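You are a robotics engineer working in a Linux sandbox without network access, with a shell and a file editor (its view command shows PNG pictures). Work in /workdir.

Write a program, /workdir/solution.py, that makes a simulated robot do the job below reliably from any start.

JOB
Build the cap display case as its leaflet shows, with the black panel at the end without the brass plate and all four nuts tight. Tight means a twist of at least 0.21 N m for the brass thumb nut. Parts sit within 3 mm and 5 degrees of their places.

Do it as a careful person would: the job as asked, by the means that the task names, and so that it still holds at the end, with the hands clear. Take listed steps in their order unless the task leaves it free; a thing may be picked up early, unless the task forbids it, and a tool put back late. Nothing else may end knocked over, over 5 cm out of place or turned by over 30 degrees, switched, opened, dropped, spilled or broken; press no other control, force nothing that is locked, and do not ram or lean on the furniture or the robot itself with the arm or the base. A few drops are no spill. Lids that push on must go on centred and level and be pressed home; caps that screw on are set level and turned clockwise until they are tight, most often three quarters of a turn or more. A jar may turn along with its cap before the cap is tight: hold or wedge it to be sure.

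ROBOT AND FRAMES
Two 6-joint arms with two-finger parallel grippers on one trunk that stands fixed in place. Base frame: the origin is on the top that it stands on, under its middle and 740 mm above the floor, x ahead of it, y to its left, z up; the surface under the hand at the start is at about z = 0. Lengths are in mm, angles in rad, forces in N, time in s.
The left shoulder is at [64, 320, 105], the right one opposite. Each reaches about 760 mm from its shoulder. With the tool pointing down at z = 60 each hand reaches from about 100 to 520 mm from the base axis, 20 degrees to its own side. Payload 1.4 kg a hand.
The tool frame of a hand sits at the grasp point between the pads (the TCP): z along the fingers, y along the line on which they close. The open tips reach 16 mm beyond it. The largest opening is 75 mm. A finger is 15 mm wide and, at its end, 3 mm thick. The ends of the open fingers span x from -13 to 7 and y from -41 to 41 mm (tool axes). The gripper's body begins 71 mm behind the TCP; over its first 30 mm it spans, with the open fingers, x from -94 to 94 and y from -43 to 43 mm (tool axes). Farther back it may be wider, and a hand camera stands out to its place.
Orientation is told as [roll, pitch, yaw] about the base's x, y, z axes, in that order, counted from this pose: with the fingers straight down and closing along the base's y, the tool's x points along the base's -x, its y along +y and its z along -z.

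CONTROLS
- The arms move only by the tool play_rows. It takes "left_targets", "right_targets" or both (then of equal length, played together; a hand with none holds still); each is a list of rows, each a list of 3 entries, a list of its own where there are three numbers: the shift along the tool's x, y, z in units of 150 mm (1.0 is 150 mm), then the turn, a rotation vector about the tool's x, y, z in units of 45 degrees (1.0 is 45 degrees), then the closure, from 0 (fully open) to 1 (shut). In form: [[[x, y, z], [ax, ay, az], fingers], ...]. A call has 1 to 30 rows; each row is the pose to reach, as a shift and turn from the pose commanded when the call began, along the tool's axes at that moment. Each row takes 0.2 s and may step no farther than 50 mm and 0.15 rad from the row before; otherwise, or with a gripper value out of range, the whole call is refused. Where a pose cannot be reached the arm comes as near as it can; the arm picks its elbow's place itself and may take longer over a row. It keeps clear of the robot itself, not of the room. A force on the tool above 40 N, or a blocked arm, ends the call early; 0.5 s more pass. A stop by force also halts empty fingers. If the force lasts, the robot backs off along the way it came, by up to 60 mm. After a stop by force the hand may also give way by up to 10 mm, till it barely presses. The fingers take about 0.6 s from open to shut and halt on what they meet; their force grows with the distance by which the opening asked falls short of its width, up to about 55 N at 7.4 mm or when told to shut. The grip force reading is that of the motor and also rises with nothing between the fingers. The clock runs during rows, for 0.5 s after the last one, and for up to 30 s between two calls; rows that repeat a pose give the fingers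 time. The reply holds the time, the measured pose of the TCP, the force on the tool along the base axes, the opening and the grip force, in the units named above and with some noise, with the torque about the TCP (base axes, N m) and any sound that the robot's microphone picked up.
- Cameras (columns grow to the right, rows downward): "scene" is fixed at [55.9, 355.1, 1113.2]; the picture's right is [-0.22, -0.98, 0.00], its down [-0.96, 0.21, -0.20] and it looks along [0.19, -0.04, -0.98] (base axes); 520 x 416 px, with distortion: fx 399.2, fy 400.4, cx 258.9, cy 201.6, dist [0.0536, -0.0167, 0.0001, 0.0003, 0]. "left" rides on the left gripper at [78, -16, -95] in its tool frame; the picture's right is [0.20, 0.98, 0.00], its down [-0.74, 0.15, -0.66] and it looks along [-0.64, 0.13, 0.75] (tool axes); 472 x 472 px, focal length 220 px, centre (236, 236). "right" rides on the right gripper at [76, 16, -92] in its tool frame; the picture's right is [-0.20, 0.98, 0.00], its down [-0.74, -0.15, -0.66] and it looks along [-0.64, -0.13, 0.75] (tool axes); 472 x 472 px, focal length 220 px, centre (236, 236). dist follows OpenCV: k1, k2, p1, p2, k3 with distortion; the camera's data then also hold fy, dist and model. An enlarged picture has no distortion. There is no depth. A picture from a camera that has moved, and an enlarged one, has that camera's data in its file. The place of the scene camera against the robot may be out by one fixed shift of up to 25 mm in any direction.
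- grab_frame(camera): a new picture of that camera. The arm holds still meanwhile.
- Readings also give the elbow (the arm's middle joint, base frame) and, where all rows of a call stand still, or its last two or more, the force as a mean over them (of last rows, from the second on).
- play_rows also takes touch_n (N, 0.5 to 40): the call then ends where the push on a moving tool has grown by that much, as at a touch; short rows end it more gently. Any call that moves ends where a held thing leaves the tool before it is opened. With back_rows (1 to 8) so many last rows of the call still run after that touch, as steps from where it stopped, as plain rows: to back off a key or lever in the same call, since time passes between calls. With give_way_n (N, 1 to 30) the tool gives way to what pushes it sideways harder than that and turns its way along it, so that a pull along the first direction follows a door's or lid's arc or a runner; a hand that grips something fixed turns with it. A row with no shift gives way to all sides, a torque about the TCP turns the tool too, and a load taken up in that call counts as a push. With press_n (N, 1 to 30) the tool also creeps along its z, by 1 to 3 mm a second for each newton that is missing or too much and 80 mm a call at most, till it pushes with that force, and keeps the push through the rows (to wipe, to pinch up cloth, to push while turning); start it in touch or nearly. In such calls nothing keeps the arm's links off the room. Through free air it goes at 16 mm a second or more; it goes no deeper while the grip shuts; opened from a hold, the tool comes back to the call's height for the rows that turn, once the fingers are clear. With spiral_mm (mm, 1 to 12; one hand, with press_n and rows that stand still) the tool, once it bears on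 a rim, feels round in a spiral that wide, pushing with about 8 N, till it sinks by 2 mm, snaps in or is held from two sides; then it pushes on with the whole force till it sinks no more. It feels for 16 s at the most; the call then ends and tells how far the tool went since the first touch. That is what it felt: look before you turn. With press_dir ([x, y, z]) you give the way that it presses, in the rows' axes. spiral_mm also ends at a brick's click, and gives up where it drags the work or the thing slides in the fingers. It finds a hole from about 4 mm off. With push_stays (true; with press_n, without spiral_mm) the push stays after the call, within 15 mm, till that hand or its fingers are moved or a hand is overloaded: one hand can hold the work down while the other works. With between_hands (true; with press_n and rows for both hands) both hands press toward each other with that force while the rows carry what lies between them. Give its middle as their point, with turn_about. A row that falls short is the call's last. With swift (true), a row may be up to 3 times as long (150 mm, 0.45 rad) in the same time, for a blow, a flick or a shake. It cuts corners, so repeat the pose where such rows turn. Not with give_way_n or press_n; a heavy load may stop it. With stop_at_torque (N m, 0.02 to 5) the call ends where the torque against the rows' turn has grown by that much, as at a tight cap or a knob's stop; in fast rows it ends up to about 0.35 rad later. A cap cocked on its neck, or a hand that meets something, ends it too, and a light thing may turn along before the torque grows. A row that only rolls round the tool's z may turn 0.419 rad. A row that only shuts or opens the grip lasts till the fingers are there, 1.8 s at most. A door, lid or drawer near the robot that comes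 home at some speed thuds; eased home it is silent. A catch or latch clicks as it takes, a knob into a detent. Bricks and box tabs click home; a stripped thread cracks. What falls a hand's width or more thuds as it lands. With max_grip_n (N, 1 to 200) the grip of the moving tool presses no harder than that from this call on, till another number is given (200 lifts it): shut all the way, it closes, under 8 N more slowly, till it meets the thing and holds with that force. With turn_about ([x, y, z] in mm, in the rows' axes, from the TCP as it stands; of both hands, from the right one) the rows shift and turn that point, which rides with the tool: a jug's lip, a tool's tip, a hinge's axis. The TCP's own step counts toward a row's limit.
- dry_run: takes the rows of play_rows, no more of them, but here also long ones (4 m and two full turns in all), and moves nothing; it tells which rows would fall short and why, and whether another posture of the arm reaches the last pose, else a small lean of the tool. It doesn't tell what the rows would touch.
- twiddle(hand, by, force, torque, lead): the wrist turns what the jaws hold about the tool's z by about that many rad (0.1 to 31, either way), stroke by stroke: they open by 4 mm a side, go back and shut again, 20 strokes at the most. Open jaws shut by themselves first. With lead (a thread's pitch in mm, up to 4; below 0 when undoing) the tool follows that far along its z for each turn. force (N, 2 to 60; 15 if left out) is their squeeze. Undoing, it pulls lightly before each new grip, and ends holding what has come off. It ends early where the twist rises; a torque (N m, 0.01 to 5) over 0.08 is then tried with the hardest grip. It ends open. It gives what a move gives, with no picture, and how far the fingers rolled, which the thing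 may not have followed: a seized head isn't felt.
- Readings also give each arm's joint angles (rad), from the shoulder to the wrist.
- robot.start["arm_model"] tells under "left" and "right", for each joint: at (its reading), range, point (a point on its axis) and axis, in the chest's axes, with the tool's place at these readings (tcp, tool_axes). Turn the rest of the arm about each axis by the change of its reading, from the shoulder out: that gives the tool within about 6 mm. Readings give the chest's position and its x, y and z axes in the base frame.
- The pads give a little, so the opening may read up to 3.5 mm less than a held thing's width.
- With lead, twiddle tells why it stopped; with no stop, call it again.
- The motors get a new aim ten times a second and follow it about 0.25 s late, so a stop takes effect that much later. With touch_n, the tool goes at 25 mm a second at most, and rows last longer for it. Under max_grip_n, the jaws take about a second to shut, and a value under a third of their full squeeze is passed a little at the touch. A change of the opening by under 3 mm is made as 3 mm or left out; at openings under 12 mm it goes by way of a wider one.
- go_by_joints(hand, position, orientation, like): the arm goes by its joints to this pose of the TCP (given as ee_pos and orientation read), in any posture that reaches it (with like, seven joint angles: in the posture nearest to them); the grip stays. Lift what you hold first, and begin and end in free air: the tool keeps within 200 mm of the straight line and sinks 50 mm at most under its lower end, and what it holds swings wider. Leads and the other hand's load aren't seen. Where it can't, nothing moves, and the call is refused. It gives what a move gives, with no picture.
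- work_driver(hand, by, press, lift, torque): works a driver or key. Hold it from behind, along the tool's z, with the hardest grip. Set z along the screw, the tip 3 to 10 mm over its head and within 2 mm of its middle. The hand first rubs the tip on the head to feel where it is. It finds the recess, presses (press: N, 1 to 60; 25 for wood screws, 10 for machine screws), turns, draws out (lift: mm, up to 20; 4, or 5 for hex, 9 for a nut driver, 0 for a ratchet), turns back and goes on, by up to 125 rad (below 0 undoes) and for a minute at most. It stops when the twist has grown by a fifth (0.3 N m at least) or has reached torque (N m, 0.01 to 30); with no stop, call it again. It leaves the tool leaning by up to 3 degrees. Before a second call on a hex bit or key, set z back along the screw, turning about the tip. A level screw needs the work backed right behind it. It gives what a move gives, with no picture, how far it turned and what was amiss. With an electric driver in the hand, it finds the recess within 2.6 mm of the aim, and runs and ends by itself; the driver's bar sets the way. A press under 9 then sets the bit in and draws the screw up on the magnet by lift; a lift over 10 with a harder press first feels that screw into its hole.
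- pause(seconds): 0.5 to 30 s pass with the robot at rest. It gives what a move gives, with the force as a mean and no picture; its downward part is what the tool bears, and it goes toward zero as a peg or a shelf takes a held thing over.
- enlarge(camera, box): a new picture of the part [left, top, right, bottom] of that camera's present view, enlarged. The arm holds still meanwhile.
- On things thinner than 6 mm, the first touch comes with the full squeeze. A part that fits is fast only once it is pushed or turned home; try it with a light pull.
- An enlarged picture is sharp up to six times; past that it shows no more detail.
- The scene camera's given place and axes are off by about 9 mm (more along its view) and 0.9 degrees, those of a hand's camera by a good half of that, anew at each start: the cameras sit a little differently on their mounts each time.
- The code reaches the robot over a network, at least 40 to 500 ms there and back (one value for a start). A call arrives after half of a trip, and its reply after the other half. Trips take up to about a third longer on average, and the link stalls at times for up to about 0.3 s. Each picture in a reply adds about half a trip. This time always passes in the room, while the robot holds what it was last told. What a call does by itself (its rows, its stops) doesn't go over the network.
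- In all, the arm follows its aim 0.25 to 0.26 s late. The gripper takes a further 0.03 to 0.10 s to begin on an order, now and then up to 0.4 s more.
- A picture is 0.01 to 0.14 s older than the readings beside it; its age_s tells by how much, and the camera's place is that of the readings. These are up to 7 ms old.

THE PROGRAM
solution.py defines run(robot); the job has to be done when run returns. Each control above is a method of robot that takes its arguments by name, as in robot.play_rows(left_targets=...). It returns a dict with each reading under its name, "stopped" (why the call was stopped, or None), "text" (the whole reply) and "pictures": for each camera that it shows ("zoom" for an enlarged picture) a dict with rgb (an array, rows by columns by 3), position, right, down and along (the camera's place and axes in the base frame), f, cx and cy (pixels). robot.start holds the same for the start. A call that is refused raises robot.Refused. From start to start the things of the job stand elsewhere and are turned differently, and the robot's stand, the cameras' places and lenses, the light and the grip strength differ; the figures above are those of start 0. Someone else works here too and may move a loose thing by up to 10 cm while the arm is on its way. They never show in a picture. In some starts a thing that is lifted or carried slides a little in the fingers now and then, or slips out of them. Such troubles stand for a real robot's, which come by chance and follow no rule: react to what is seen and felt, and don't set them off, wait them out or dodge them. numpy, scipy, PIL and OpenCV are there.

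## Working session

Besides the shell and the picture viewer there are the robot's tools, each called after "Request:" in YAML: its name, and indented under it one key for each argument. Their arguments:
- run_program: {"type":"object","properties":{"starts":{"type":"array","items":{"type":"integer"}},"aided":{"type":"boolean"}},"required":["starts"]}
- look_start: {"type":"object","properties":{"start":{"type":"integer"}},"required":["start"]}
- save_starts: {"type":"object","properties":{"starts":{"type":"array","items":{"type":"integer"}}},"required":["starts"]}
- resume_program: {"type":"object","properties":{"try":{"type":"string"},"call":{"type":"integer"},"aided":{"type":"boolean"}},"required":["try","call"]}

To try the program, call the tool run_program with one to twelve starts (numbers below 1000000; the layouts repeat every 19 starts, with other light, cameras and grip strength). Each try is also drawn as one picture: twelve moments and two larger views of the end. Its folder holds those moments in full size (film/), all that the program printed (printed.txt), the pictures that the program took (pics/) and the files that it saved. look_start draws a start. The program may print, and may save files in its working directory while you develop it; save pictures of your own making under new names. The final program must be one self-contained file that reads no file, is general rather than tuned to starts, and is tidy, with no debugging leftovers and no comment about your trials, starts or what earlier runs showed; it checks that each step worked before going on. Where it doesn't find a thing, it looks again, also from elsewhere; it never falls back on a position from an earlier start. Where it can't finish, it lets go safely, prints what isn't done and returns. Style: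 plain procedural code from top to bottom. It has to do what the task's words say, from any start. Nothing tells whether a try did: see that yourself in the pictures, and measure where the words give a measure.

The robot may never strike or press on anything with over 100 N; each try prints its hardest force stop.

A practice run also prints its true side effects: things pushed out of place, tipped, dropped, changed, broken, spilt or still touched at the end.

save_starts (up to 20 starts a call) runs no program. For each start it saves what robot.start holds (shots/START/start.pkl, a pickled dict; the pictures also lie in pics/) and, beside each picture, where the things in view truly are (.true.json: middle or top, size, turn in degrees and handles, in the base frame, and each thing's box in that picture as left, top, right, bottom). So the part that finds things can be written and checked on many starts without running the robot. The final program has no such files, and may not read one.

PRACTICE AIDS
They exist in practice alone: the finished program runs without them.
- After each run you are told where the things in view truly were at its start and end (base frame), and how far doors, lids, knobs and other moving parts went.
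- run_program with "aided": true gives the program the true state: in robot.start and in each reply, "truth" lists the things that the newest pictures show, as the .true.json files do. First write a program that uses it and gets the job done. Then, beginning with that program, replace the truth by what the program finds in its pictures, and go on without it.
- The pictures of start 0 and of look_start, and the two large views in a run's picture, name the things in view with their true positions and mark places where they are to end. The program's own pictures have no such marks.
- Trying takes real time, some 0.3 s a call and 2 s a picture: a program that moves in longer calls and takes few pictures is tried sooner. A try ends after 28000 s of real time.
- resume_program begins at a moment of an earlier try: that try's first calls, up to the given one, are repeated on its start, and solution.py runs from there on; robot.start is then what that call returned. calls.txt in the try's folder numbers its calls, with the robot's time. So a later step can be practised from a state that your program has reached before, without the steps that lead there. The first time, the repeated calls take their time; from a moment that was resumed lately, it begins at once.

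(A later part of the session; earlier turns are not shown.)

Request:
run_program:
  starts: [0,4,11]
  aided: true

```text
start 0: the program ran to its end; ended at 649 s after 424 calls; force stops 0; side effects: none; picture: runs/016_start0/film.png
truly, at the start (base frame, mm): case plinth middle [320.0, 211.0, 79.0], turned -90.0 degrees; slotted post middle [209.0, 619.0, 76.0], turned -90.0 degrees; slotted post middle [273.0, 619.0, 76.0], turned -90.0 degrees; slotted post middle [209.0, 555.0, 76.0], turned -90.0 degrees; slotted post middle [273.0, 555.0, 76.0], turned -90.0 degrees; short panel middle [290.0, 363.0, 67.0], turned -5.0 degrees; back panel middle [291.0, 400.0, 67.0], turned -6.0 degrees; long panel middle [297.0, 438.0, 67.0], turned -5.0 degrees; long panel middle [301.0, 476.0, 67.0], turned -5.0 degrees; cap block middle [422.0, 610.0, 41.0], turned -149.0 degrees; case lid middle [343.0, -39.0, 14.0], turned -89.0 degrees; brass thumb nut middle [228.0, -262.0, 7.0], turned 114.0 degrees; brass thumb nut middle [343.0, -258.0, 7.0], turned 48.0 degrees; brass thumb nut middle [566.0, -202.0, 7.0], turned -19.0 degrees; brass thumb nut middle [438.0, -247.0, 7.0], turned -150.0 degrees; button tin middle [388.0, -425.0, 13.0], turned -90.0 degrees
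truly, at the end (base frame, mm): case plinth middle [320.0, 211.0, 79.0], turned -90.0 degrees; slotted post middle [273.0, 619.0, 76.0], turned -90.0 degrees; slotted post middle [273.0, 555.0, 76.0], turned -90.0 degrees; short panel middle [290.0, 363.0, 67.0], turned -5.0 degrees; back panel middle [291.0, 400.0, 67.0], turned -6.0 degrees; long panel middle [297.0, 438.0, 67.0], turned -5.0 degrees; long panel middle [301.0, 476.0, 67.0], turned -5.0 degrees; cap block middle [422.0, 610.0, 41.0], turned -149.0 degrees; case lid middle [343.0, -39.0, 14.0], turned -89.0 degrees; brass thumb nut middle [282.0, -88.0, 10.0], turned 115.0 degrees; brass thumb nut middle [284.0, 9.0, 10.0], turned 51.0 degrees; brass thumb nut middle [566.0, -202.0, 7.0], turned -19.0 degrees; brass thumb nut middle [406.0, -88.0, 10.0], turned -134.0 degrees; pin cushion middle [470.0, -425.0, 17.0], turned -90.0 degrees; button tin middle [388.0, -425.0, 13.0], turned -90.0 degrees; post holder middle [241.0, 587.0, 14.0], turned -90.0 degrees
Not done: nuts to lid, as the nut is no longer in its place.
calls 424 real 358

start 4: the program ran to its end; ended at 542 s after 363 calls; force stops 0; side effects: none; picture: runs/016_start4/film.png
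truly, at the start (base frame, mm): case plinth middle [313.0, 264.0, 79.0], turned -92.0 degrees; slotted post middle [176.0, 698.0, 76.0], turned -88.0 degrees; slotted post middle [240.0, 701.0, 76.0], turned -88.0 degrees; slotted post middle [178.0, 634.0, 76.0], turned -88.0 degrees; slotted post middle [242.0, 637.0, 76.0], turned -88.0 degrees; short panel middle [404.0, 432.0, 68.0], turned -3.0 degrees; back panel middle [407.0, 470.0, 68.0], turned -3.0 degrees; long panel middle [409.0, 508.0, 68.0], turned -3.0 degrees; long panel middle [411.0, 545.0, 68.0], turned -3.0 degrees; cap block middle [584.0, 654.0, 41.0], turned 173.0 degrees; case lid middle [316.0, -4.0, 14.0], turned -95.0 degrees; brass thumb nut middle [261.0, -182.0, 7.0], turned 7.0 degrees; brass thumb nut middle [413.0, -275.0, 7.0], turned 17.0 degrees; brass thumb nut middle [354.0, -166.0, 7.0], turned -147.0 degrees; brass thumb nut middle [506.0, -193.0, 7.0], turned 23.0 degrees; button tin middle [388.0, -375.0, 13.0], turned -90.0 degrees
truly, at the end (base frame, mm): case plinth middle [313.0, 264.0, 79.0], turned -92.0 degrees; slotted post middle [176.0, 698.0, 76.0], turned -88.0 degrees; slotted post middle [240.0, 701.0, 76.0], turned -88.0 degrees; slotted post middle [178.0, 634.0, 76.0], turned -88.0 degrees; slotted post middle [242.0, 637.0, 76.0], turned -88.0 degrees; short panel middle [404.0, 432.0, 68.0], turned -3.0 degrees; back panel middle [407.0, 470.0, 68.0], turned -3.0 degrees; long panel middle [409.0, 508.0, 68.0], turned -3.0 degrees; long panel middle [411.0, 545.0, 68.0], turned -3.0 degrees; cap block middle [584.0, 654.0, 41.0], turned 173.0 degrees; case lid middle [316.0, -4.0, 14.0], turned -95.0 degrees; brass thumb nut middle [261.0, -182.0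, 7.0], turned 7.0 degrees; brass thumb nut middle [498.0, -284.0, 7.0], turned 15.0 degrees; brass thumb nut middle [354.0, -166.0, 7.0], turned -147.0 degrees; brass thumb nut middle [506.0, -193.0, 7.0], turned 23.0 degrees; button tin middle [388.0, -375.0, 13.0], turned -90.0 degrees
Not done: nuts to lid, as the nut is no longer in its place.
calls 363 real 302

start 11: the program ran to its end; ended at 799 s after 507 calls; force stops 0; side effects: case nut3 is still touched; picture: runs/016_start11/film.png
truly, at the start (base frame, mm): case plinth middle [339.0, 157.0, 79.0], turned -92.0 degrees; slotted post middle [186.0, 575.0, 76.0], turned -91.0 degrees; slotted post middle [250.0, 575.0, 76.0], turned -91.0 degrees; slotted post middle [185.0, 511.0, 76.0], turned -91.0 degrees; slotted post middle [249.0, 511.0, 76.0], turned -91.0 degrees; short panel middle [307.0, 316.0, 67.0], turned 1.0 degrees; back panel middle [306.0, 348.0, 68.0], turned 1.0 degrees; long panel middle [306.0, 386.0, 68.0], turned 1.0 degrees; long panel middle [305.0, 424.0, 68.0], turned 1.0 degrees; cap block middle [402.0, 558.0, 41.0], turned 79.0 degrees; case lid middle [303.0, -107.0, 14.0], turned -93.0 degrees; brass thumb nut middle [248.0, -322.0, 7.0], turned 23.0 degrees; brass thumb nut middle [268.0, -267.0, 7.0], turned 108.0 degrees; brass thumb nut middle [351.0, -283.0, 7.0], turned 93.0 degrees; brass thumb nut middle [513.0, -262.0, 7.0], turned -65.0 degrees; panel holder middle [306.0, 369.0, 14.0], turned -89.0 degrees
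truly, at the end (base frame, mm): case plinth middle [339.0, 157.0, 79.0], turned -92.0 degrees; slotted post middle [186.0, 575.0, 76.0], turned -91.0 degrees; slotted post middle [250.0, 575.0, 76.0], turned -91.0 degrees; slotted post middle [185.0, 511.0, 76.0], turned -91.0 degrees; slotted post middle [249.0, 511.0, 76.0], turned -91.0 degrees; short panel middle [307.0, 316.0, 67.0], turned 1.0 degrees; back panel middle [306.0, 348.0, 68.0], turned 1.0 degrees; long panel middle [306.0, 386.0, 68.0], turned 1.0 degrees; long panel middle [305.0, 424.0, 68.0], turned 1.0 degrees; cap block middle [402.0, 558.0, 41.0], turned 79.0 degrees; case lid middle [303.0, -107.0, 14.0], turned -93.0 degrees; brass thumb nut middle [248.0, -322.0, 7.0], turned 23.0 degrees; brass thumb nut middle [268.0, -267.0, 7.0], turned 108.0 degrees; brass thumb nut middle [239.0, -151.0, 10.0], turned 89.0 degrees; brass thumb nut middle [247.0, -58.0, 10.0], turned -71.0 degrees; post holder middle [218.0, 543.0, 14.0], turned -91.0 degrees
Not done: nuts to lid, as it does not go in.
calls 507 real 441
```

```bash
cd /workdir; cut -c1-150 runs/016_start0/out.txt | head -48; echo; grep -E "cal|scene|HAND|bright" runs/016_start{4,11}/out.txt -h | cut -c1-150;  tail -22 runs/016_start11/out.txt | cut -c1-150
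```

```text
[0] STEP 0 getting ready
[86] cal left [0.87 0.44] [304. 232.] 0.0 [314.67 210.8   -0.34] [-0.   -0.02  0.   -0.    0.   -2.7 ]
[88] scene plinth [303.  232.1  -1.1] d [ 0.4  0.3 -0.1] [-11.8  21.2  -1.1] yaw -0.4 lean [ 0.3 -0.4] agree 0.85 err[ 11. -21.]
[171] cal right [0.88 0.7 ] [316. 208.] 0.0 [332.6  211.89  -0.6 ] [ 0.   -0.01  0.   -0.   -0.    0.79]
[171] CHECKPOINT 1 real 139 s
[171] STEP 1 finding the parts
[187] locate post [267.  554.3 140.2] d [ 0.2 -0.1  0.1] [ 0.8 -0.7  0.2] yaw 0.1 lean [-0.1 -0.2] agree 0.82 err[3. 1.]
[196] locate post [202.9 554.1 139.8] d [0.1 0.2 0.2] [ 0.4 -0.9 -0.2] yaw 0.2 lean [ 0.2 -0.1] agree 0.92 err[3. 1.]
[206] locate post [202.9 617.7 140.1] d [ 0.2  0.  -1.2] [ 0.4 -1.   0.1] yaw -1.2 lean [ 0.  -0.2] agree 0.86 err[3. 1.]
[216] locate post [266.8 618.4 139.7] d [ 0.1 -0.1  0.6] [ 0.5 -1.6 -0.3] yaw 0.6 lean [-0.1 -0.1] agree 0.89 err[3. 1.]
[228] locate cap block [416.3 610.1   1.5] d [ 0.  0. -1.] [ 4.3 -1.9  1.5] yaw -1.0 lean [ 0. -0.] agree 0.71 err[ 3. -1.]
[248] locate long panel [290.  435.1 127.1] d [0.8 0.1 0.2] [-1.   0.   0.1] yaw -4.8 lean [ 0.1 -0.8] agree 0.73 err[3. 2.]
[260] locate long panel [292.5 472.7 127. ] d [ 1.2 -0.1 -0.3] [-4.5 -0.2  0. ] yaw -5.3 lean [-0.2 -1.2] agree 0.68 err[5. 2.]
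[277] locate short panel [282.3 359.2 128. ] d [ 0.8 -0.2  0.5] [ 0.3 -0.4  1. ] yaw -5.3 lean [-0.3 -0.8] agree 0.73 err[3. 3.]
[294] locate black panel [297.5 393.8 126.8] d [ 0.6 -0.3  0.3] [-0.7 -1.9 -0.2] yaw -5.4 lean [-0.3 -0.6] agree 0.57 err[-11.   6.]
[294] bright [1.79 1.93 2.01 0.36]
[313] locate lid [339.2 -39.5   0.2] d [-0.1  0.1  0.2] [1.2 0.5 0.2] yaw 0.7 lean [0.1 0.1] agree 0.72 err[-3.  0.]
[327] locate nut [ 223.8 -262.6    0.6] d [-0.  -0.   0.1] [-0.2  1.4  0.6] yaw 0.1 lean [-0.  0.] agree 0.69 err[-4.  1.]
[336] locate nut [ 338.4 -258.5    1. ] d [ 0.  -0.  -2.5] [ 0.4 -0.5  1. ] yaw -2.5 lean [-0. -0.] agree 0.77 err[-3.  0.]
[346] locate nut [ 433.  -247.5    1.6] d [-0.  -0.  -0.3] [-1.   0.5  1.6] yaw -0.3 lean [-0.  0.] agree 0.82 err[-3. -0.]
[356] locate nut [ 563.4 -201.8   -1. ] d [ 0.  -0.   0.1] [ 1.4  0.2 -1. ] yaw 0.1 lean [-0. -0.] agree 0.83 err[-5. -2.]
[356] CHECKPOINT 2 real 297 s
[356] STEP 2 nuts to lid
[356] grasp nut 0.30 tilt 0
[361] hover nut [ 223.5 -261.7    0.6] d [ 0. -0.  0.] [-0.3  0.9  0. ] yaw 0.1 lean [-0.  0.] agree 0.69 err[-4.  0.]
[364] gripped 26.4 [ 0.14  0.11 -0.1  -0.58 -0.63  0.17]
[365] lifted [-0.36 -0.29 -1.68] [-1.  -0.8 -1.5] 26.4
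[371] lower 7.0 [[-1.6, 0.5, 7.0]] [0.6 0.5 0.1] 26.4
[372] lower -0.9 [[-1.7, 0.3, -0.9]] [-0.4  0.3  4.7] 26.4
[375] grasp nut 0.30 tilt 0
[381] hover nut [ 338.5 -257.9    1. ] d [-0. -0.  0.] [0.1 0.6 0. ] yaw -2.5 lean [-0. -0.] agree 0.72 err[-4. -0.]
[386] gripped 26.7 [-0.16  0.19  0.02  0.63 -0.14  2.37]
[387] lifted [-0.99  0.53 -4.48] [-0.5 -0.4 -1.4] 26.7
[393] lower 6.6 [[-0.7, 0.0, 6.6]] [-0.3  0.  -0.3] 26.7
[394] lower -2.3 [[-0.4, -0.5, -2.3]] [-0.2 -0.2  2.7] 26.7
[397] grasp nut 0.30 tilt 0
[404] hover nut [ 433.6 -247.6    1.6] d [-0.  0.  0.] [ 0.7 -0.   0. ] yaw -0.3 lean [-0.  0.] agree 0.75 err[-4. -0.]
[408] gripped 26.0 [ 0.03 -0.23 -0.06  0.68  0.19  0.09]
[409] lifted [-0.69  0.9  -5.5 ] [ 0.4  0.  -1.6] 26.0
[414] lower 8.7 [[1.1, -1.1, 8.7]] [ 0.5 -0.1 -0.3] 26.0
[415] lower 0.5 [[1.3, -1.0, 0.5]] [ 0.7 -0.3  5.4] 26.0
[418] grasp nut 0.28 tilt 20
[424] hover nut [ 563.2 -201.4   -1. ] d [-0. -0.  0.] [-0.2  0.4 -0. ] yaw 0.1 lean [-0. -0.] agree 0.02 err[-5. -2.]
[424] TROUBLE the nut is no longer in its place

[87] cal left [0.89 0.76] [312. 236.] -4.0 [329.22 266.78  -2.42] [-0.   -0.01 -0.   -0.   -0.    4.55]
[89] scene plinth [307.8 237.1   1.9] d [-0.3  1.3 -0.7] [-20.2 -30.5   1.9] yaw -3.1 lean [1.3 0.3] agree 0.87 err[20. 29.]
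[170] cal right [0.88 0.81] [332. 268.] -2.0 [325.82 260.67  -2.98] [ 0.   -0.02  0.    0.    0.   -1.03]
[298] bright [1.21 1.74 1.77 0.33]
[88] cal left [0.9  0.63] [332. 156.] 0.0 [331.88 159.36  -2.28] [ 0.   -0.01  0.    0.   -0.   -1.84]
[90] scene plinth [327.6 166.6   9.5] d [-0.2  0.3 -0.6] [-4.6  7.   9.5] yaw -2.8 lean [0.3 0.2] agree 0.49 err[ 4. -7.]
[172] cal right [0.89 0.52] [332. 156.] 0.0 [330.69 159.61  -2.27] [-0.   -0.01  0.    0.   -0.   -5.57]
[268] HAND SEARCH cap block 8
[348] HAND SEARCH black panel 8
[376] bright [1.67 1.82 1.77 0.4 ]
[426] HAND SEARCH nut 8
[470] lifted [-1.26  0.36 -3.72] [-0.3 -0.1 -2. ] 26.9
[474] lower 8.6 [[-0.8, 1.3, 8.6]] [ 0.3 -0.7  0.1] 26.9
[475] lower -0.1 [[-0.6, 1.6, -0.1]] [ 0.9 -0.1  8. ] 26.9
[478] grasp nut 0.29 tilt 10
[484] hover nut [ 506.  -257.9    0.7] d [-0. -0.  0.] [1.6 3.5 0.1] yaw 0.6 lean [-0.  0.] agree 0.72 err[-2. -3.]
[487] gripped 25.1 [ 0.08 -0.21 -0.01 -0.56  0.96 -0.85]
[488] lifted [-2.45  0.89 -6.31] [ 0.6 -0.1 -1. ] 25.1
[493] lower 9.1 [[0.1, 1.0, 9.1]] [ 0.7 -0.1  0.6] 25.1
[494] lower 2.1 [[0.0, 0.9, 2.1]] [ 0.8 -0.5  8.2] 25.1
[495] STIR 1 [2.11]
[496] lower 2.4 [[-0.3, 0.8, 2.4]] [0.4 1.2 2. ] 25.1
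[497] STIR 2 [2.11]
[498] lower 2.3 [[-0.5, 0.1, 2.3]] [-0.9 -0.8  2. ] 25.1
[499] STIR 3 [2.12]
[500] lower 2.3 [[-0.1, -0.3, 2.3]] [ 0.1 -1.4  2.9] 25.1
[501] STIR 4 [2.14]
[502] lower 2.3 [[-0.1, -0.6, 2.3]] [-0.7 -1.1  2.1] 25.1
[503] STIR 5 [2.04]
[504] lower 2.4 [[-0.1, -0.6, 2.4]] [-0.7 -1.5  2.3] 25.1
[505] STIR 6 [2.05]
[506] lower 2.5 [[0.2, -0.9, 2.5]] [-0.5 -1.3  3.3] 25.1
[507] TROUBLE it does not go in
```

```bash
cd /workdir && ls && cat mk.sh && wc -l src/*.py && cat src/p1*.py src/dev.py src/p2*.py
```

```text
an0.py
an1.py
an2.py
an3.py
kin0.py
lab.py
mk.sh
mont.py
old
pics
runs
shots
solution.py
src
start0
tmp
#!/bin/bash
# usage: mk.sh [state.pkl to resume from]
cd /workdir
{ cat src/p1.py; if [ -n "$1" ]; then echo "RESUME = '/workdir/runs/$1'"; else echo "RESUME = None"; fi; cat src/dev.py src/p2.py src/p3.py src/p4.py src/p5.py src/p6.py src/p7.py; [ -f src/p8.py ] && cat src/p8.py; cat src/p9.py; } > solution.py
python3 -c "import sys;sys.path.insert(0,'/workdir');import solution" && wc -l solution.py
   61 src/dev.py
   30 src/e1.py
   82 src/kin.py
  161 src/p1.py
  240 src/p2.py
  205 src/p3.py
  137 src/p4.py
   52 src/p5.py
  126 src/p6.py
   47 src/p7.py
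  133 src/p8.py
  159 src/p9.py
   63 src/s1.py
 1496 total
"""Builds the cap display case.  Lengths are in mm, angles in rad, poses are 4 x 4 matrices."""
import itertools

import cv2
import numpy as np
from scipy import ndimage
from scipy.optimize import least_squares
from scipy.spatial.transform import Rotation


class Trouble(Exception):
    """A step did not work."""


# ---------------------------------------------------------------- poses

DEG = np.pi / 180


def rot(vector):
    return cv2.Rodrigues(np.array(vector, float))[0]


def rotvec(R):
    return Rotation.from_matrix(R).as_rotvec()


def rx(angle):
    return rot([angle, 0, 0])


def ry(angle):
    return rot([0, angle, 0])


def rz(angle):
    return rot([0, 0, angle])


def pose(R=np.eye(3), place=(0, 0, 0)):
    T = np.eye(4)
    T[:3, :3], T[:3, 3] = R, place
    return T


def shift(x, y, z):
    return pose(place=(x, y, z))


def up(height):
    return shift(0, 0, height)


def flat(x, y, yaw=0.0, z=0.0):
    return pose(rz(yaw), (x, y, z))


def nudge(six):
    return pose(rot(six[:3]), six[3:6])


def six_of(T):
    return np.r_[rotvec(T[:3, :3]), T[:3, 3]]


def inv(T):
    return pose(T[:3, :3].T, -T[:3, :3].T @ T[:3, 3])


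def apply(T, points):
    return np.asarray(points, float) @ T[:3, :3].T + T[:3, 3]


def between(A, B, part):
    turn = rot(part * rotvec(A[:3, :3].T @ B[:3, :3]))
    return pose(A[:3, :3] @ turn, A[:3, 3] + part * (B[:3, 3] - A[:3, 3]))


def yaw_of(T):
    return np.arctan2(T[1, 0] - T[0, 1], T[0, 0] + T[1, 1])


def wrap(angle, period=2 * np.pi):
    return (angle + period / 2) % period - period / 2


def norm(vectors):
    return np.linalg.norm(vectors, axis=-1)


def corners(xs, ys, zs):
    return np.array(list(itertools.product(xs, ys, zs)), float)


# ---------------------------------------------------------------- the arms' geometry

DOWN = np.diag([-1.0, 1.0, -1.0])
SIDE = {'left': 1.0, 'right': -1.0}
LOW = np.array([-2.58, -1.535, 0.035, -1.535, -1.535, -2.059])
HIGH = np.array([2.58, 2.059, 3.054, 1.535, 1.535, 2.059])
UPPER, FORE, FORE_BEND = 264.0, np.hypot(245.0, 60.0), np.arctan2(60.0, 245.0)
WRIST_TO_TCP = pose(DOWN, (-44, 0, -166.3))
PADS = np.array([-3.0, 0.0, 8.0])


def shoulder(hand):
    return np.array([60.0, 300.0 * SIDE[hand], 105.0])


def forward(hand, q):
    """The tool's pose at the joint angles: base yaw, shoulder, elbow, wrist pitch, wrist yaw, roll."""
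    T = pose(rz(q[0]), shoulder(hand)) @ pose(ry(q[1]), (20, 0, 0))
    T = T @ pose(ry(q[2] - np.pi / 2), (0, 0, UPPER)) @ pose(ry(q[3] - np.pi / 2), (245, 0, 60))
    return T @ pose(rx(q[4]) @ rz(q[5]), (0, 0, -74)) @ WRIST_TO_TCP


def inverse(hand, T):
    """The joint angles for a pose of the tool; not numbers where the arm is too short."""
    wrist = apply(T, WRIST_TO_TCP[:3, 3]) - shoulder(hand)
    yaw = np.arctan2(wrist[1], wrist[0])
    R = rz(-yaw) @ T[:3, :3] @ DOWN
    pitch, swing, roll = np.arctan2(R[0, 2], R[2, 2]), -np.arcsin(R[1, 2]), np.arctan2(R[1, 0], R[1, 1])
    out, up = np.hypot(*wrist[:2]) - 20 + 74 * np.sin(pitch), wrist[2] + 74 * np.cos(pitch)
    span = np.hypot(out, up)
    if not UPPER - FORE < span < UPPER + FORE:
        return np.full(6, np.nan)
    lean = np.arctan2(out, up) - np.arccos((UPPER ** 2 + span ** 2 - FORE ** 2) / (2 * UPPER * span))
    elbow = np.pi - np.arccos((UPPER ** 2 + FORE ** 2 - span ** 2) / (2 * UPPER * FORE)) + FORE_BEND
    return np.array([yaw, lean, elbow, pitch - lean - elbow + np.pi, swing, roll])


def pointing(place, tilt, heading, roll=0.0):
    """A pose of the tool whose fingers lean from straight down by tilt toward heading."""
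    return pose(rz(heading) @ ry(-tilt) @ rz(roll) @ DOWN, place)


def hand_parts(hand, width):
    """Two fingers and their carriage as corner points in the tool's frame."""
    parts = []
    for side in (-1, 1):
        inner = side * width / 2
        parts.append(np.vstack([corners((-13, 7), (inner, inner + side * 3.5), (16,)),
                                corners((-90, 8), (inner, inner + side * 12), (-55,)),
                                corners((-62, 6), (inner + side * 23,), (-44, -55))]))
    return parts + [corners((-95, 8), (-50, 50), (-55, -110))]


def camera_box(hand):
    return corners((72, 98), (-6 * SIDE[hand], -29 * SIDE[hand]), (-89, -116))


def self_clearance(hand, q):
    """How far the hand's camera and fingers stay from the arm's own column and upper arm, and the mast."""
    points = apply(forward(hand, q), np.vstack([camera_box(hand), corners((-13, 7), (-40, 40), (16,))]))
    root = shoulder(hand) + rz(q[0]) @ [20, 0, 0]
    way = rz(q[0]) @ ry(q[1]) @ [0, 0, 1]
    along = np.clip((points - root) @ way, 0, UPPER)
    column = np.hypot(norm(points[:, :2] - shoulder(hand)[:2]), np.maximum(points[:, 2] - 105, 0))
    return min(norm(points - root - along[:, None] * way).min(), column.min(), norm(points[:, :2]).min() - 15)


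import pickle, os, time
np.set_printoptions(precision=2, suppress=True, linewidth=200)
DEV = dict(calls=0, truth={}, t0=time.time(), settle=[], n=0)
def log(*a):
    with open('out.txt', 'a') as f: print('[%d]' % DEV['calls'], *a, file=f)
class Proxy:
    def __init__(s, r):
        s.r = r; s.start = r.start; s.Refused = r.Refused; s.note(r.start)
        DEV['true0'] = DEV['truth'].get('case plinth', [None])[0]
    def note(s, r):
        new = {}
        for t in r.get('truth') or []: new.setdefault(t['name'], []).append(t)
        DEV['truth'].update(new)
    def __getattr__(s, n):
        f = getattr(s.r, n)
        def g(**k):
            DEV['calls'] += 1
            r = f(**k)
            DEV['last'] = r; s.note(r)
            if r.get('stopped'): log('STOPPED', n, r['stopped'])
            for key in r:
                if 'out of reach' in key or 'sound' in key or 'heard' in key: log('NOTE', key, r[key])
            return r
        return g
NAMES = {'plinth': 'case plinth', 'lid': 'case lid', 'nut': 'brass thumb nut', 'cap block': 'cap block', 'post': 'slotted post', 'short panel': 'short panel', 'black panel': 'back panel', 'long panel': 'long panel'}
def true_of(kind, T):
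    p = DEV.get('true0')
    if not p or 'frame' not in DEV or NAMES[kind['name']] not in DEV['truth']: return ''
    M = DEV['frame'] @ inv(flat(*p['centre'][:2], np.radians(p['yaw'] + 90)))
    c = apply(T, kind['box'].mean(0))
    t = min(DEV['truth'][NAMES[kind['name']]], key=lambda t: norm(apply(M, t['centre']) - c))
    return 'err%s' % (apply(M, t['centre']) - c)[:2].round(0)
def pack(shots):
    return [dict(s, hidden=np.packbits(s['hidden']), pictures=[dict(p, rgb=cv2.imencode('.jpg', p['rgb'], [1, 95])[1]) for p in s['pictures']]) for s in shots]
def keep(tag, shots, **more):
    pickle.dump(dict(shots=pack(shots), **more), open('k%04d_%s.pkl' % (DEV['calls'], tag), 'wb'))
def check(tag, kind, T, agree, shots, guess):
    d = six_of(inv(guess) @ T)
    log(tag, kind['name'], T[:3, 3].round(1), 'd', (d[:3] / DEG).round(1), d[3:].round(1), 'yaw %.1f' % (yaw_of(T) / DEG), 'lean', (T[:2, 2] / DEG).round(1), 'agree %.2f' % agree, true_of(kind, T))
    keep(tag + '_' + kind['name'].split()[0], shots, T=T, guess=guess, kind=kind['name'])
def kinds(): return {k['name']: k for k in (PLINTH, LID, NUT, BLOCK, POST, SHORT, BLACK, LONG)}
def checkpoint(job, k):
    import io
    class P(pickle.Pickler):
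        def persistent_id(s, o):
            if isinstance(o, Proxy): return 'robot'
            if isinstance(o, dict) and 'pattern' in o: return o['name']
    with open('state%d.pkl' % k, 'wb') as f: P(f).dump((job, k, {x: DEV.get(x) for x in ('calls', 'frame', 'true0')}))
    log('CHECKPOINT', k, 'real %.0f s' % (time.time() - DEV['t0']))
def restore(job, robot):
    if not RESUME: return 0
    class U(pickle.Unpickler):
        def persistent_load(s, i): return robot if i == 'robot' else kinds()[i]
    old, k, dev = U(open(RESUME, 'rb')).load()
    job.update(old); DEV.update(dev)
    return k
def finish():
    pickle.dump((DEV['settle'], DEV.get('stiff')), open('settle.pkl', 'wb'))
    print('calls', DEV['calls'], 'real %.0f' % (time.time() - DEV['t0']))


# ---------------------------------------------------------------- moving

FRICTION = np.array([6.0, 8.0, 7.5, 6.0, 5.5, 5.5]) / 1000
STIFFNESS = np.array([80.0, 80.0, 80.0, 10.0, 10.0, 10.0]) * 1000
BACKLASH = 0.0023
ABOVE_ALL = 178.0


def read_pose(reply, hand):
    R = Rotation.from_euler('xyz', reply[hand + '_orientation']).as_matrix() @ DOWN
    return pose(R, reply[hand + '_ee_pos'])


def camera_pose(picture):
    axes = np.array([picture['right'], picture['down'], picture['along']]).T
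    return pose(Rotation.from_matrix(axes).as_matrix(), picture['position'])


def new_arm(robot, hand):
    """An arm's state.  'fault' holds the errors of its stand (6), joints (6) and camera mount (6)."""
    tool = read_pose(robot.start, hand)
    q = inverse(hand, tool)
    return dict(robot=robot, hand=hand, lens=inv(tool) @ camera_pose(robot.start['pictures'][hand]),
                fault=np.zeros(18), sent=tool, q=q, aim=q, motor=q[0], way=np.zeros(6), bias=np.zeros(6),
                grip=0.0, dice=np.random.default_rng(1), width=robot.start[hand + '_gripper_width'], load=np.zeros((0, 3)))


def sag(q):
    """How far the gears yield to the arm's weight, by their spring and their backlash."""
    fore, pitch = q[1] + q[2] - np.pi / 2, q[1] + q[2] + q[3] - np.pi
    wrist, swing = -1.8 * np.sin(pitch), -0.66 * np.sin(q[4]) * np.cos(pitch)
    elbow = wrist + 5.4 * np.cos(fore) + 1.5 * np.sin(fore)
    lean = elbow + 8.9 * np.sin(q[1])
    return np.array([0, 0.62 * lean + 4.6 * (np.tanh((lean + 0.5) / 0.4) - 1), 1.1 * elbow, 3.6 * wrist,
                     8.4 * swing + 1.55 * np.tanh(swing / 0.03), 0]) / 1000


def tool_at(arm, q, fault=None):
    """Where the tool truly is at these joint readings."""
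    fault = arm['fault'] if fault is None else fault
    return nudge(fault[:6]) @ forward(arm['hand'], q + fault[6:12] + sag(q))


def lens_at(arm, q, fault=None):
    fault = arm['fault'] if fault is None else fault
    return tool_at(arm, q, fault) @ arm['lens'] @ nudge(fault[12:])


def joints_for(arm, T):
    q = inverse(arm['hand'], inv(nudge(arm['fault'][:6])) @ T) - arm['fault'][6:12]
    return q - sag(q - sag(q - sag(q)))


def tool_now(arm):
    return tool_at(arm, arm['q'])


def tool_aim(arm):
    return tool_at(arm, arm['aim'])


def leeway(arm, T):
    """The least angle left to any joint's end at this pose; negative where it can't be taken."""
    q = joints_for(arm, T)
    if np.isnan(q[0]):
        return -1.0
    return min((q - LOW).min(), (HIGH - q).min(), (self_clearance(arm['hand'], q) - 44) / 150)


def hand_points(arm):
    return np.vstack(hand_parts(arm['hand'], arm['width']) + [camera_box(arm['hand']), arm['load']])


def take_reading(arm, tool):
    """Keeps the joint angles; the base joint's link follows its motor with backlash."""
    q = inverse(arm['hand'], tool)
    arm['motor'] = q[0]
    q[0] = np.clip(arm['q'][0], q[0] - BACKLASH, q[0] + BACKLASH)
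    arm['q'] = q


def take_reply(arm, reply):
    hand = arm['hand']
    take_reading(arm, read_pose(reply, hand))
    arm['width'] = reply[hand + '_gripper_width']
    arm['force'], arm['torque'] = np.array(reply[hand + '_ft_force']), np.array(reply[hand + '_wrist_torque'])


def restart_command(arm):
    """Sets the commanded pose anew to where the arm is, so that later rows count from a known pose."""
    hand = arm['hand']
    T = forward(hand, np.clip(arm['q'], LOW, HIGH))
    angles = Rotation.from_matrix(T[:3, :3] @ DOWN).as_euler('xyz')
    try:
        take_reply(arm, arm['robot'].go_by_joints(hand=hand, position=T[:3, 3].tolist(), orientation=angles.tolist()))
    except arm['robot'].Refused:
        pass
    arm['sent'], arm['aim'], arm['way'], arm['bias'] = T, arm['q'], np.zeros(6), np.zeros(6)


def give(arm, q, point, force):
    """How far the soft joints have to be led for this point of the tool to push with force."""
    here = apply(forward(arm['hand'], q), point)
    slopes = [(apply(forward(arm['hand'], q + 1e-4 * change), point) - here) / 1e-4 for change in np.eye(6)]
    return np.array(slopes) @ force / STIFFNESS


def play(arm, path, push=0.0, **options):
    """Plays joint angles, a row each, leading every joint by its friction and by push.  Tells whether all rows ran."""
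    hand, poses, sent = arm['hand'], [], arm['sent']
    for q in path:
        if np.isnan(q[0]):
            raise Trouble('a pose is out of reach')
        arm['way'] = np.clip(arm['way'] + (q - arm['aim']) / 0.003, -1, 1)
        arm['aim'] = q
        lead = arm['bias'] + arm['way'] * FRICTION + push
        goal = forward(hand, np.clip(q + lead, LOW - 0.02, HIGH + 0.02))
        step = six_of(inv(sent) @ goal)
        count = int(max(norm(step[:3]) / 0.145, norm(step[3:]) / 48)) + 1
        poses += [between(sent, goal, (k + 1) / count) for k in range(count)]
        sent = goal
    for first in range(0, len(poses), 30):
        steps = [six_of(inv(arm['sent']) @ T) for T in poses[first:first + 30]]
        rows = [[(s[3:] / 150).tolist(), (s[:3] / (np.pi / 4)).tolist(), arm['grip']] for s in steps]
        reply = arm['robot'].play_rows(**{hand + '_targets': rows}, **options)
        arm['sent'] = poses[first + len(rows) - 1]
        take_reply(arm, reply)
        if reply['stopped'] or any('out of reach' in key for key in reply):
            restart_command(arm)
            return False
    return True


def eased(count):
    return (1 - np.cos(np.pi * np.arange(1, count + 1) / count)) / 2


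def glide(arm, goal, step=15.0, rest=0, push=0.0):
    """Moves the tool along a straight line."""
    start = tool_aim(arm)
    change = six_of(inv(start) @ goal)
    count = int(1.5 * max(norm(change[3:]), 300 * norm(change[:3])) / step) + 1
    path = [joints_for(arm, between(start, goal, part)) for part in eased(count)]
    return play(arm, path + path[-1:] * rest, push)


def raised(arm, q, floor):
    """The joint angles with the shoulder leant back until the hand and its load are above floor."""
    q, points = q.copy(), hand_points(arm)
    while apply(tool_at(arm, q), points)[:, 2].min() < floor and q[1] > LOW[1]:
        q[1] -= 0.01
    return q


def drawn_in(arm, q, reach=290.0):
    """Joint angles that hold the tool as q does, but no farther out than reach."""
    T = tool_at(arm, q)
    out = T[:2, 3] - shoulder(arm['hand'])[:2]
    for radius in np.arange(reach, norm(out), 20.0):
        nearer = shift(*(out * (radius / norm(out) - 1)), 0) @ T
        if leeway(arm, nearer) > 0.02:
            return joints_for(arm, nearer)
    return q


def travel(arm, goal, step=40.0, rest=0, floor=ABOVE_ALL):
    """Goes by the joints to the joint angles goal, over everything on the table and drawn in while it swings."""
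    stops = [arm['aim'], raised(arm, arm['aim'], floor), raised(arm, goal, floor), goal]
    if abs(goal[0] - arm['aim'][0]) > 0.3:
        stops[2:2] = [drawn_in(arm, stops[1]), drawn_in(arm, stops[2])]
    path = []
    for k, (start, end) in enumerate(zip(stops, stops[1:])):
        if abs(end - start).max() > 1e-6:
            count = int(1.3 * norm((end - start) * [400, 400, 350, 300, 250, 250]) / step) + 1
            leg = [start + part * (end - start) for part in eased(count)]
            path += [raised(arm, q, floor) for q in leg] if 0 < k < len(stops) - 2 else leg
    return play(arm, path + [goal] * rest)


def straight_above(arm, T):
    """The pose over T at which the hand and its load clear everything, or as near to that as the arm gets."""
    points = hand_points(arm)
    while apply(T, points)[:, 2].min() < ABOVE_ALL and leeway(arm, up(4) @ T) > 0.01:
        T = up(4) @ T
    return T


def rise(arm):
    here = tool_aim(arm)
    above = straight_above(arm, here)
    if above is not here:
        glide(arm, above)


def go_to(arm, goal):
    """Rises, crosses over everything on the table and comes straight down to goal."""
    rise(arm)
    start, end = tool_aim(arm), straight_above(arm, goal)
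    line = [between(start, end, part) for part in np.linspace(0, 1, 20)]
    if all(leeway(arm, T) > 0 and apply(T, hand_points(arm))[:, 2].min() > ABOVE_ALL - 2 for T in line):
        glide(arm, end, 25)
    else:
        travel(arm, joints_for(arm, end), 25 if len(arm['load']) else 40)
    glide(arm, goal, 12, rest=1)


def trim(arm, gain=0.7):
    """After a move: leads each joint from now on by what it has fallen short of its aim."""
    arm['bias'] = arm['bias'] + gain * (arm['aim'] - arm['q'])


def settle(arm, goal, near=1.0, points=PADS[None]):
    """Brings the tool to goal in free air, till these points of it are that near to their places sideways."""
    if abs(joints_for(arm, goal) - arm['aim']).max() > 1e-6:
        glide(arm, goal, 5, rest=1)
    for k in range(14):
        miss = apply(tool_now(arm), points) - apply(goal, points)
        if norm(miss * [1, 1, 0.35]).max() < near * (1 + k / 20):
            break
        lead = 0.8 * (arm['aim'] - arm['q'])
        way = np.clip(arm['way'] + lead / FRICTION, -1, 1) if k else arm['way']
        arm['bias'], arm['way'] = arm['bias'] + lead - (way - arm['way']) * FRICTION, way
        play(arm, [arm['aim']] * 2)
    DEV['settle'].append((near, k, norm(miss * [1, 1, 0.35]).max()))


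def relax(arm):
    """Takes the lead off the joints, so that the hand neither pushes nor pulls."""
    bias = arm['bias']
    for part in (0.6, 0.3, 0) if abs(bias).max() > 0.04 else (0,):
        arm['aim'], arm['bias'], arm['way'] = arm['q'], part * bias, np.zeros(6)
        play(arm, [arm['aim']] * 2)


def set_grip(arm, width, force=200):
    """Opens the fingers to width, or shuts them with force for a width of 0."""
    arm['grip'] = 1.0 if width == 0 else float(np.clip(1 - width / 75.5, 0, 1))
    play(arm, [arm['aim']] * 2, max_grip_n=force)
```

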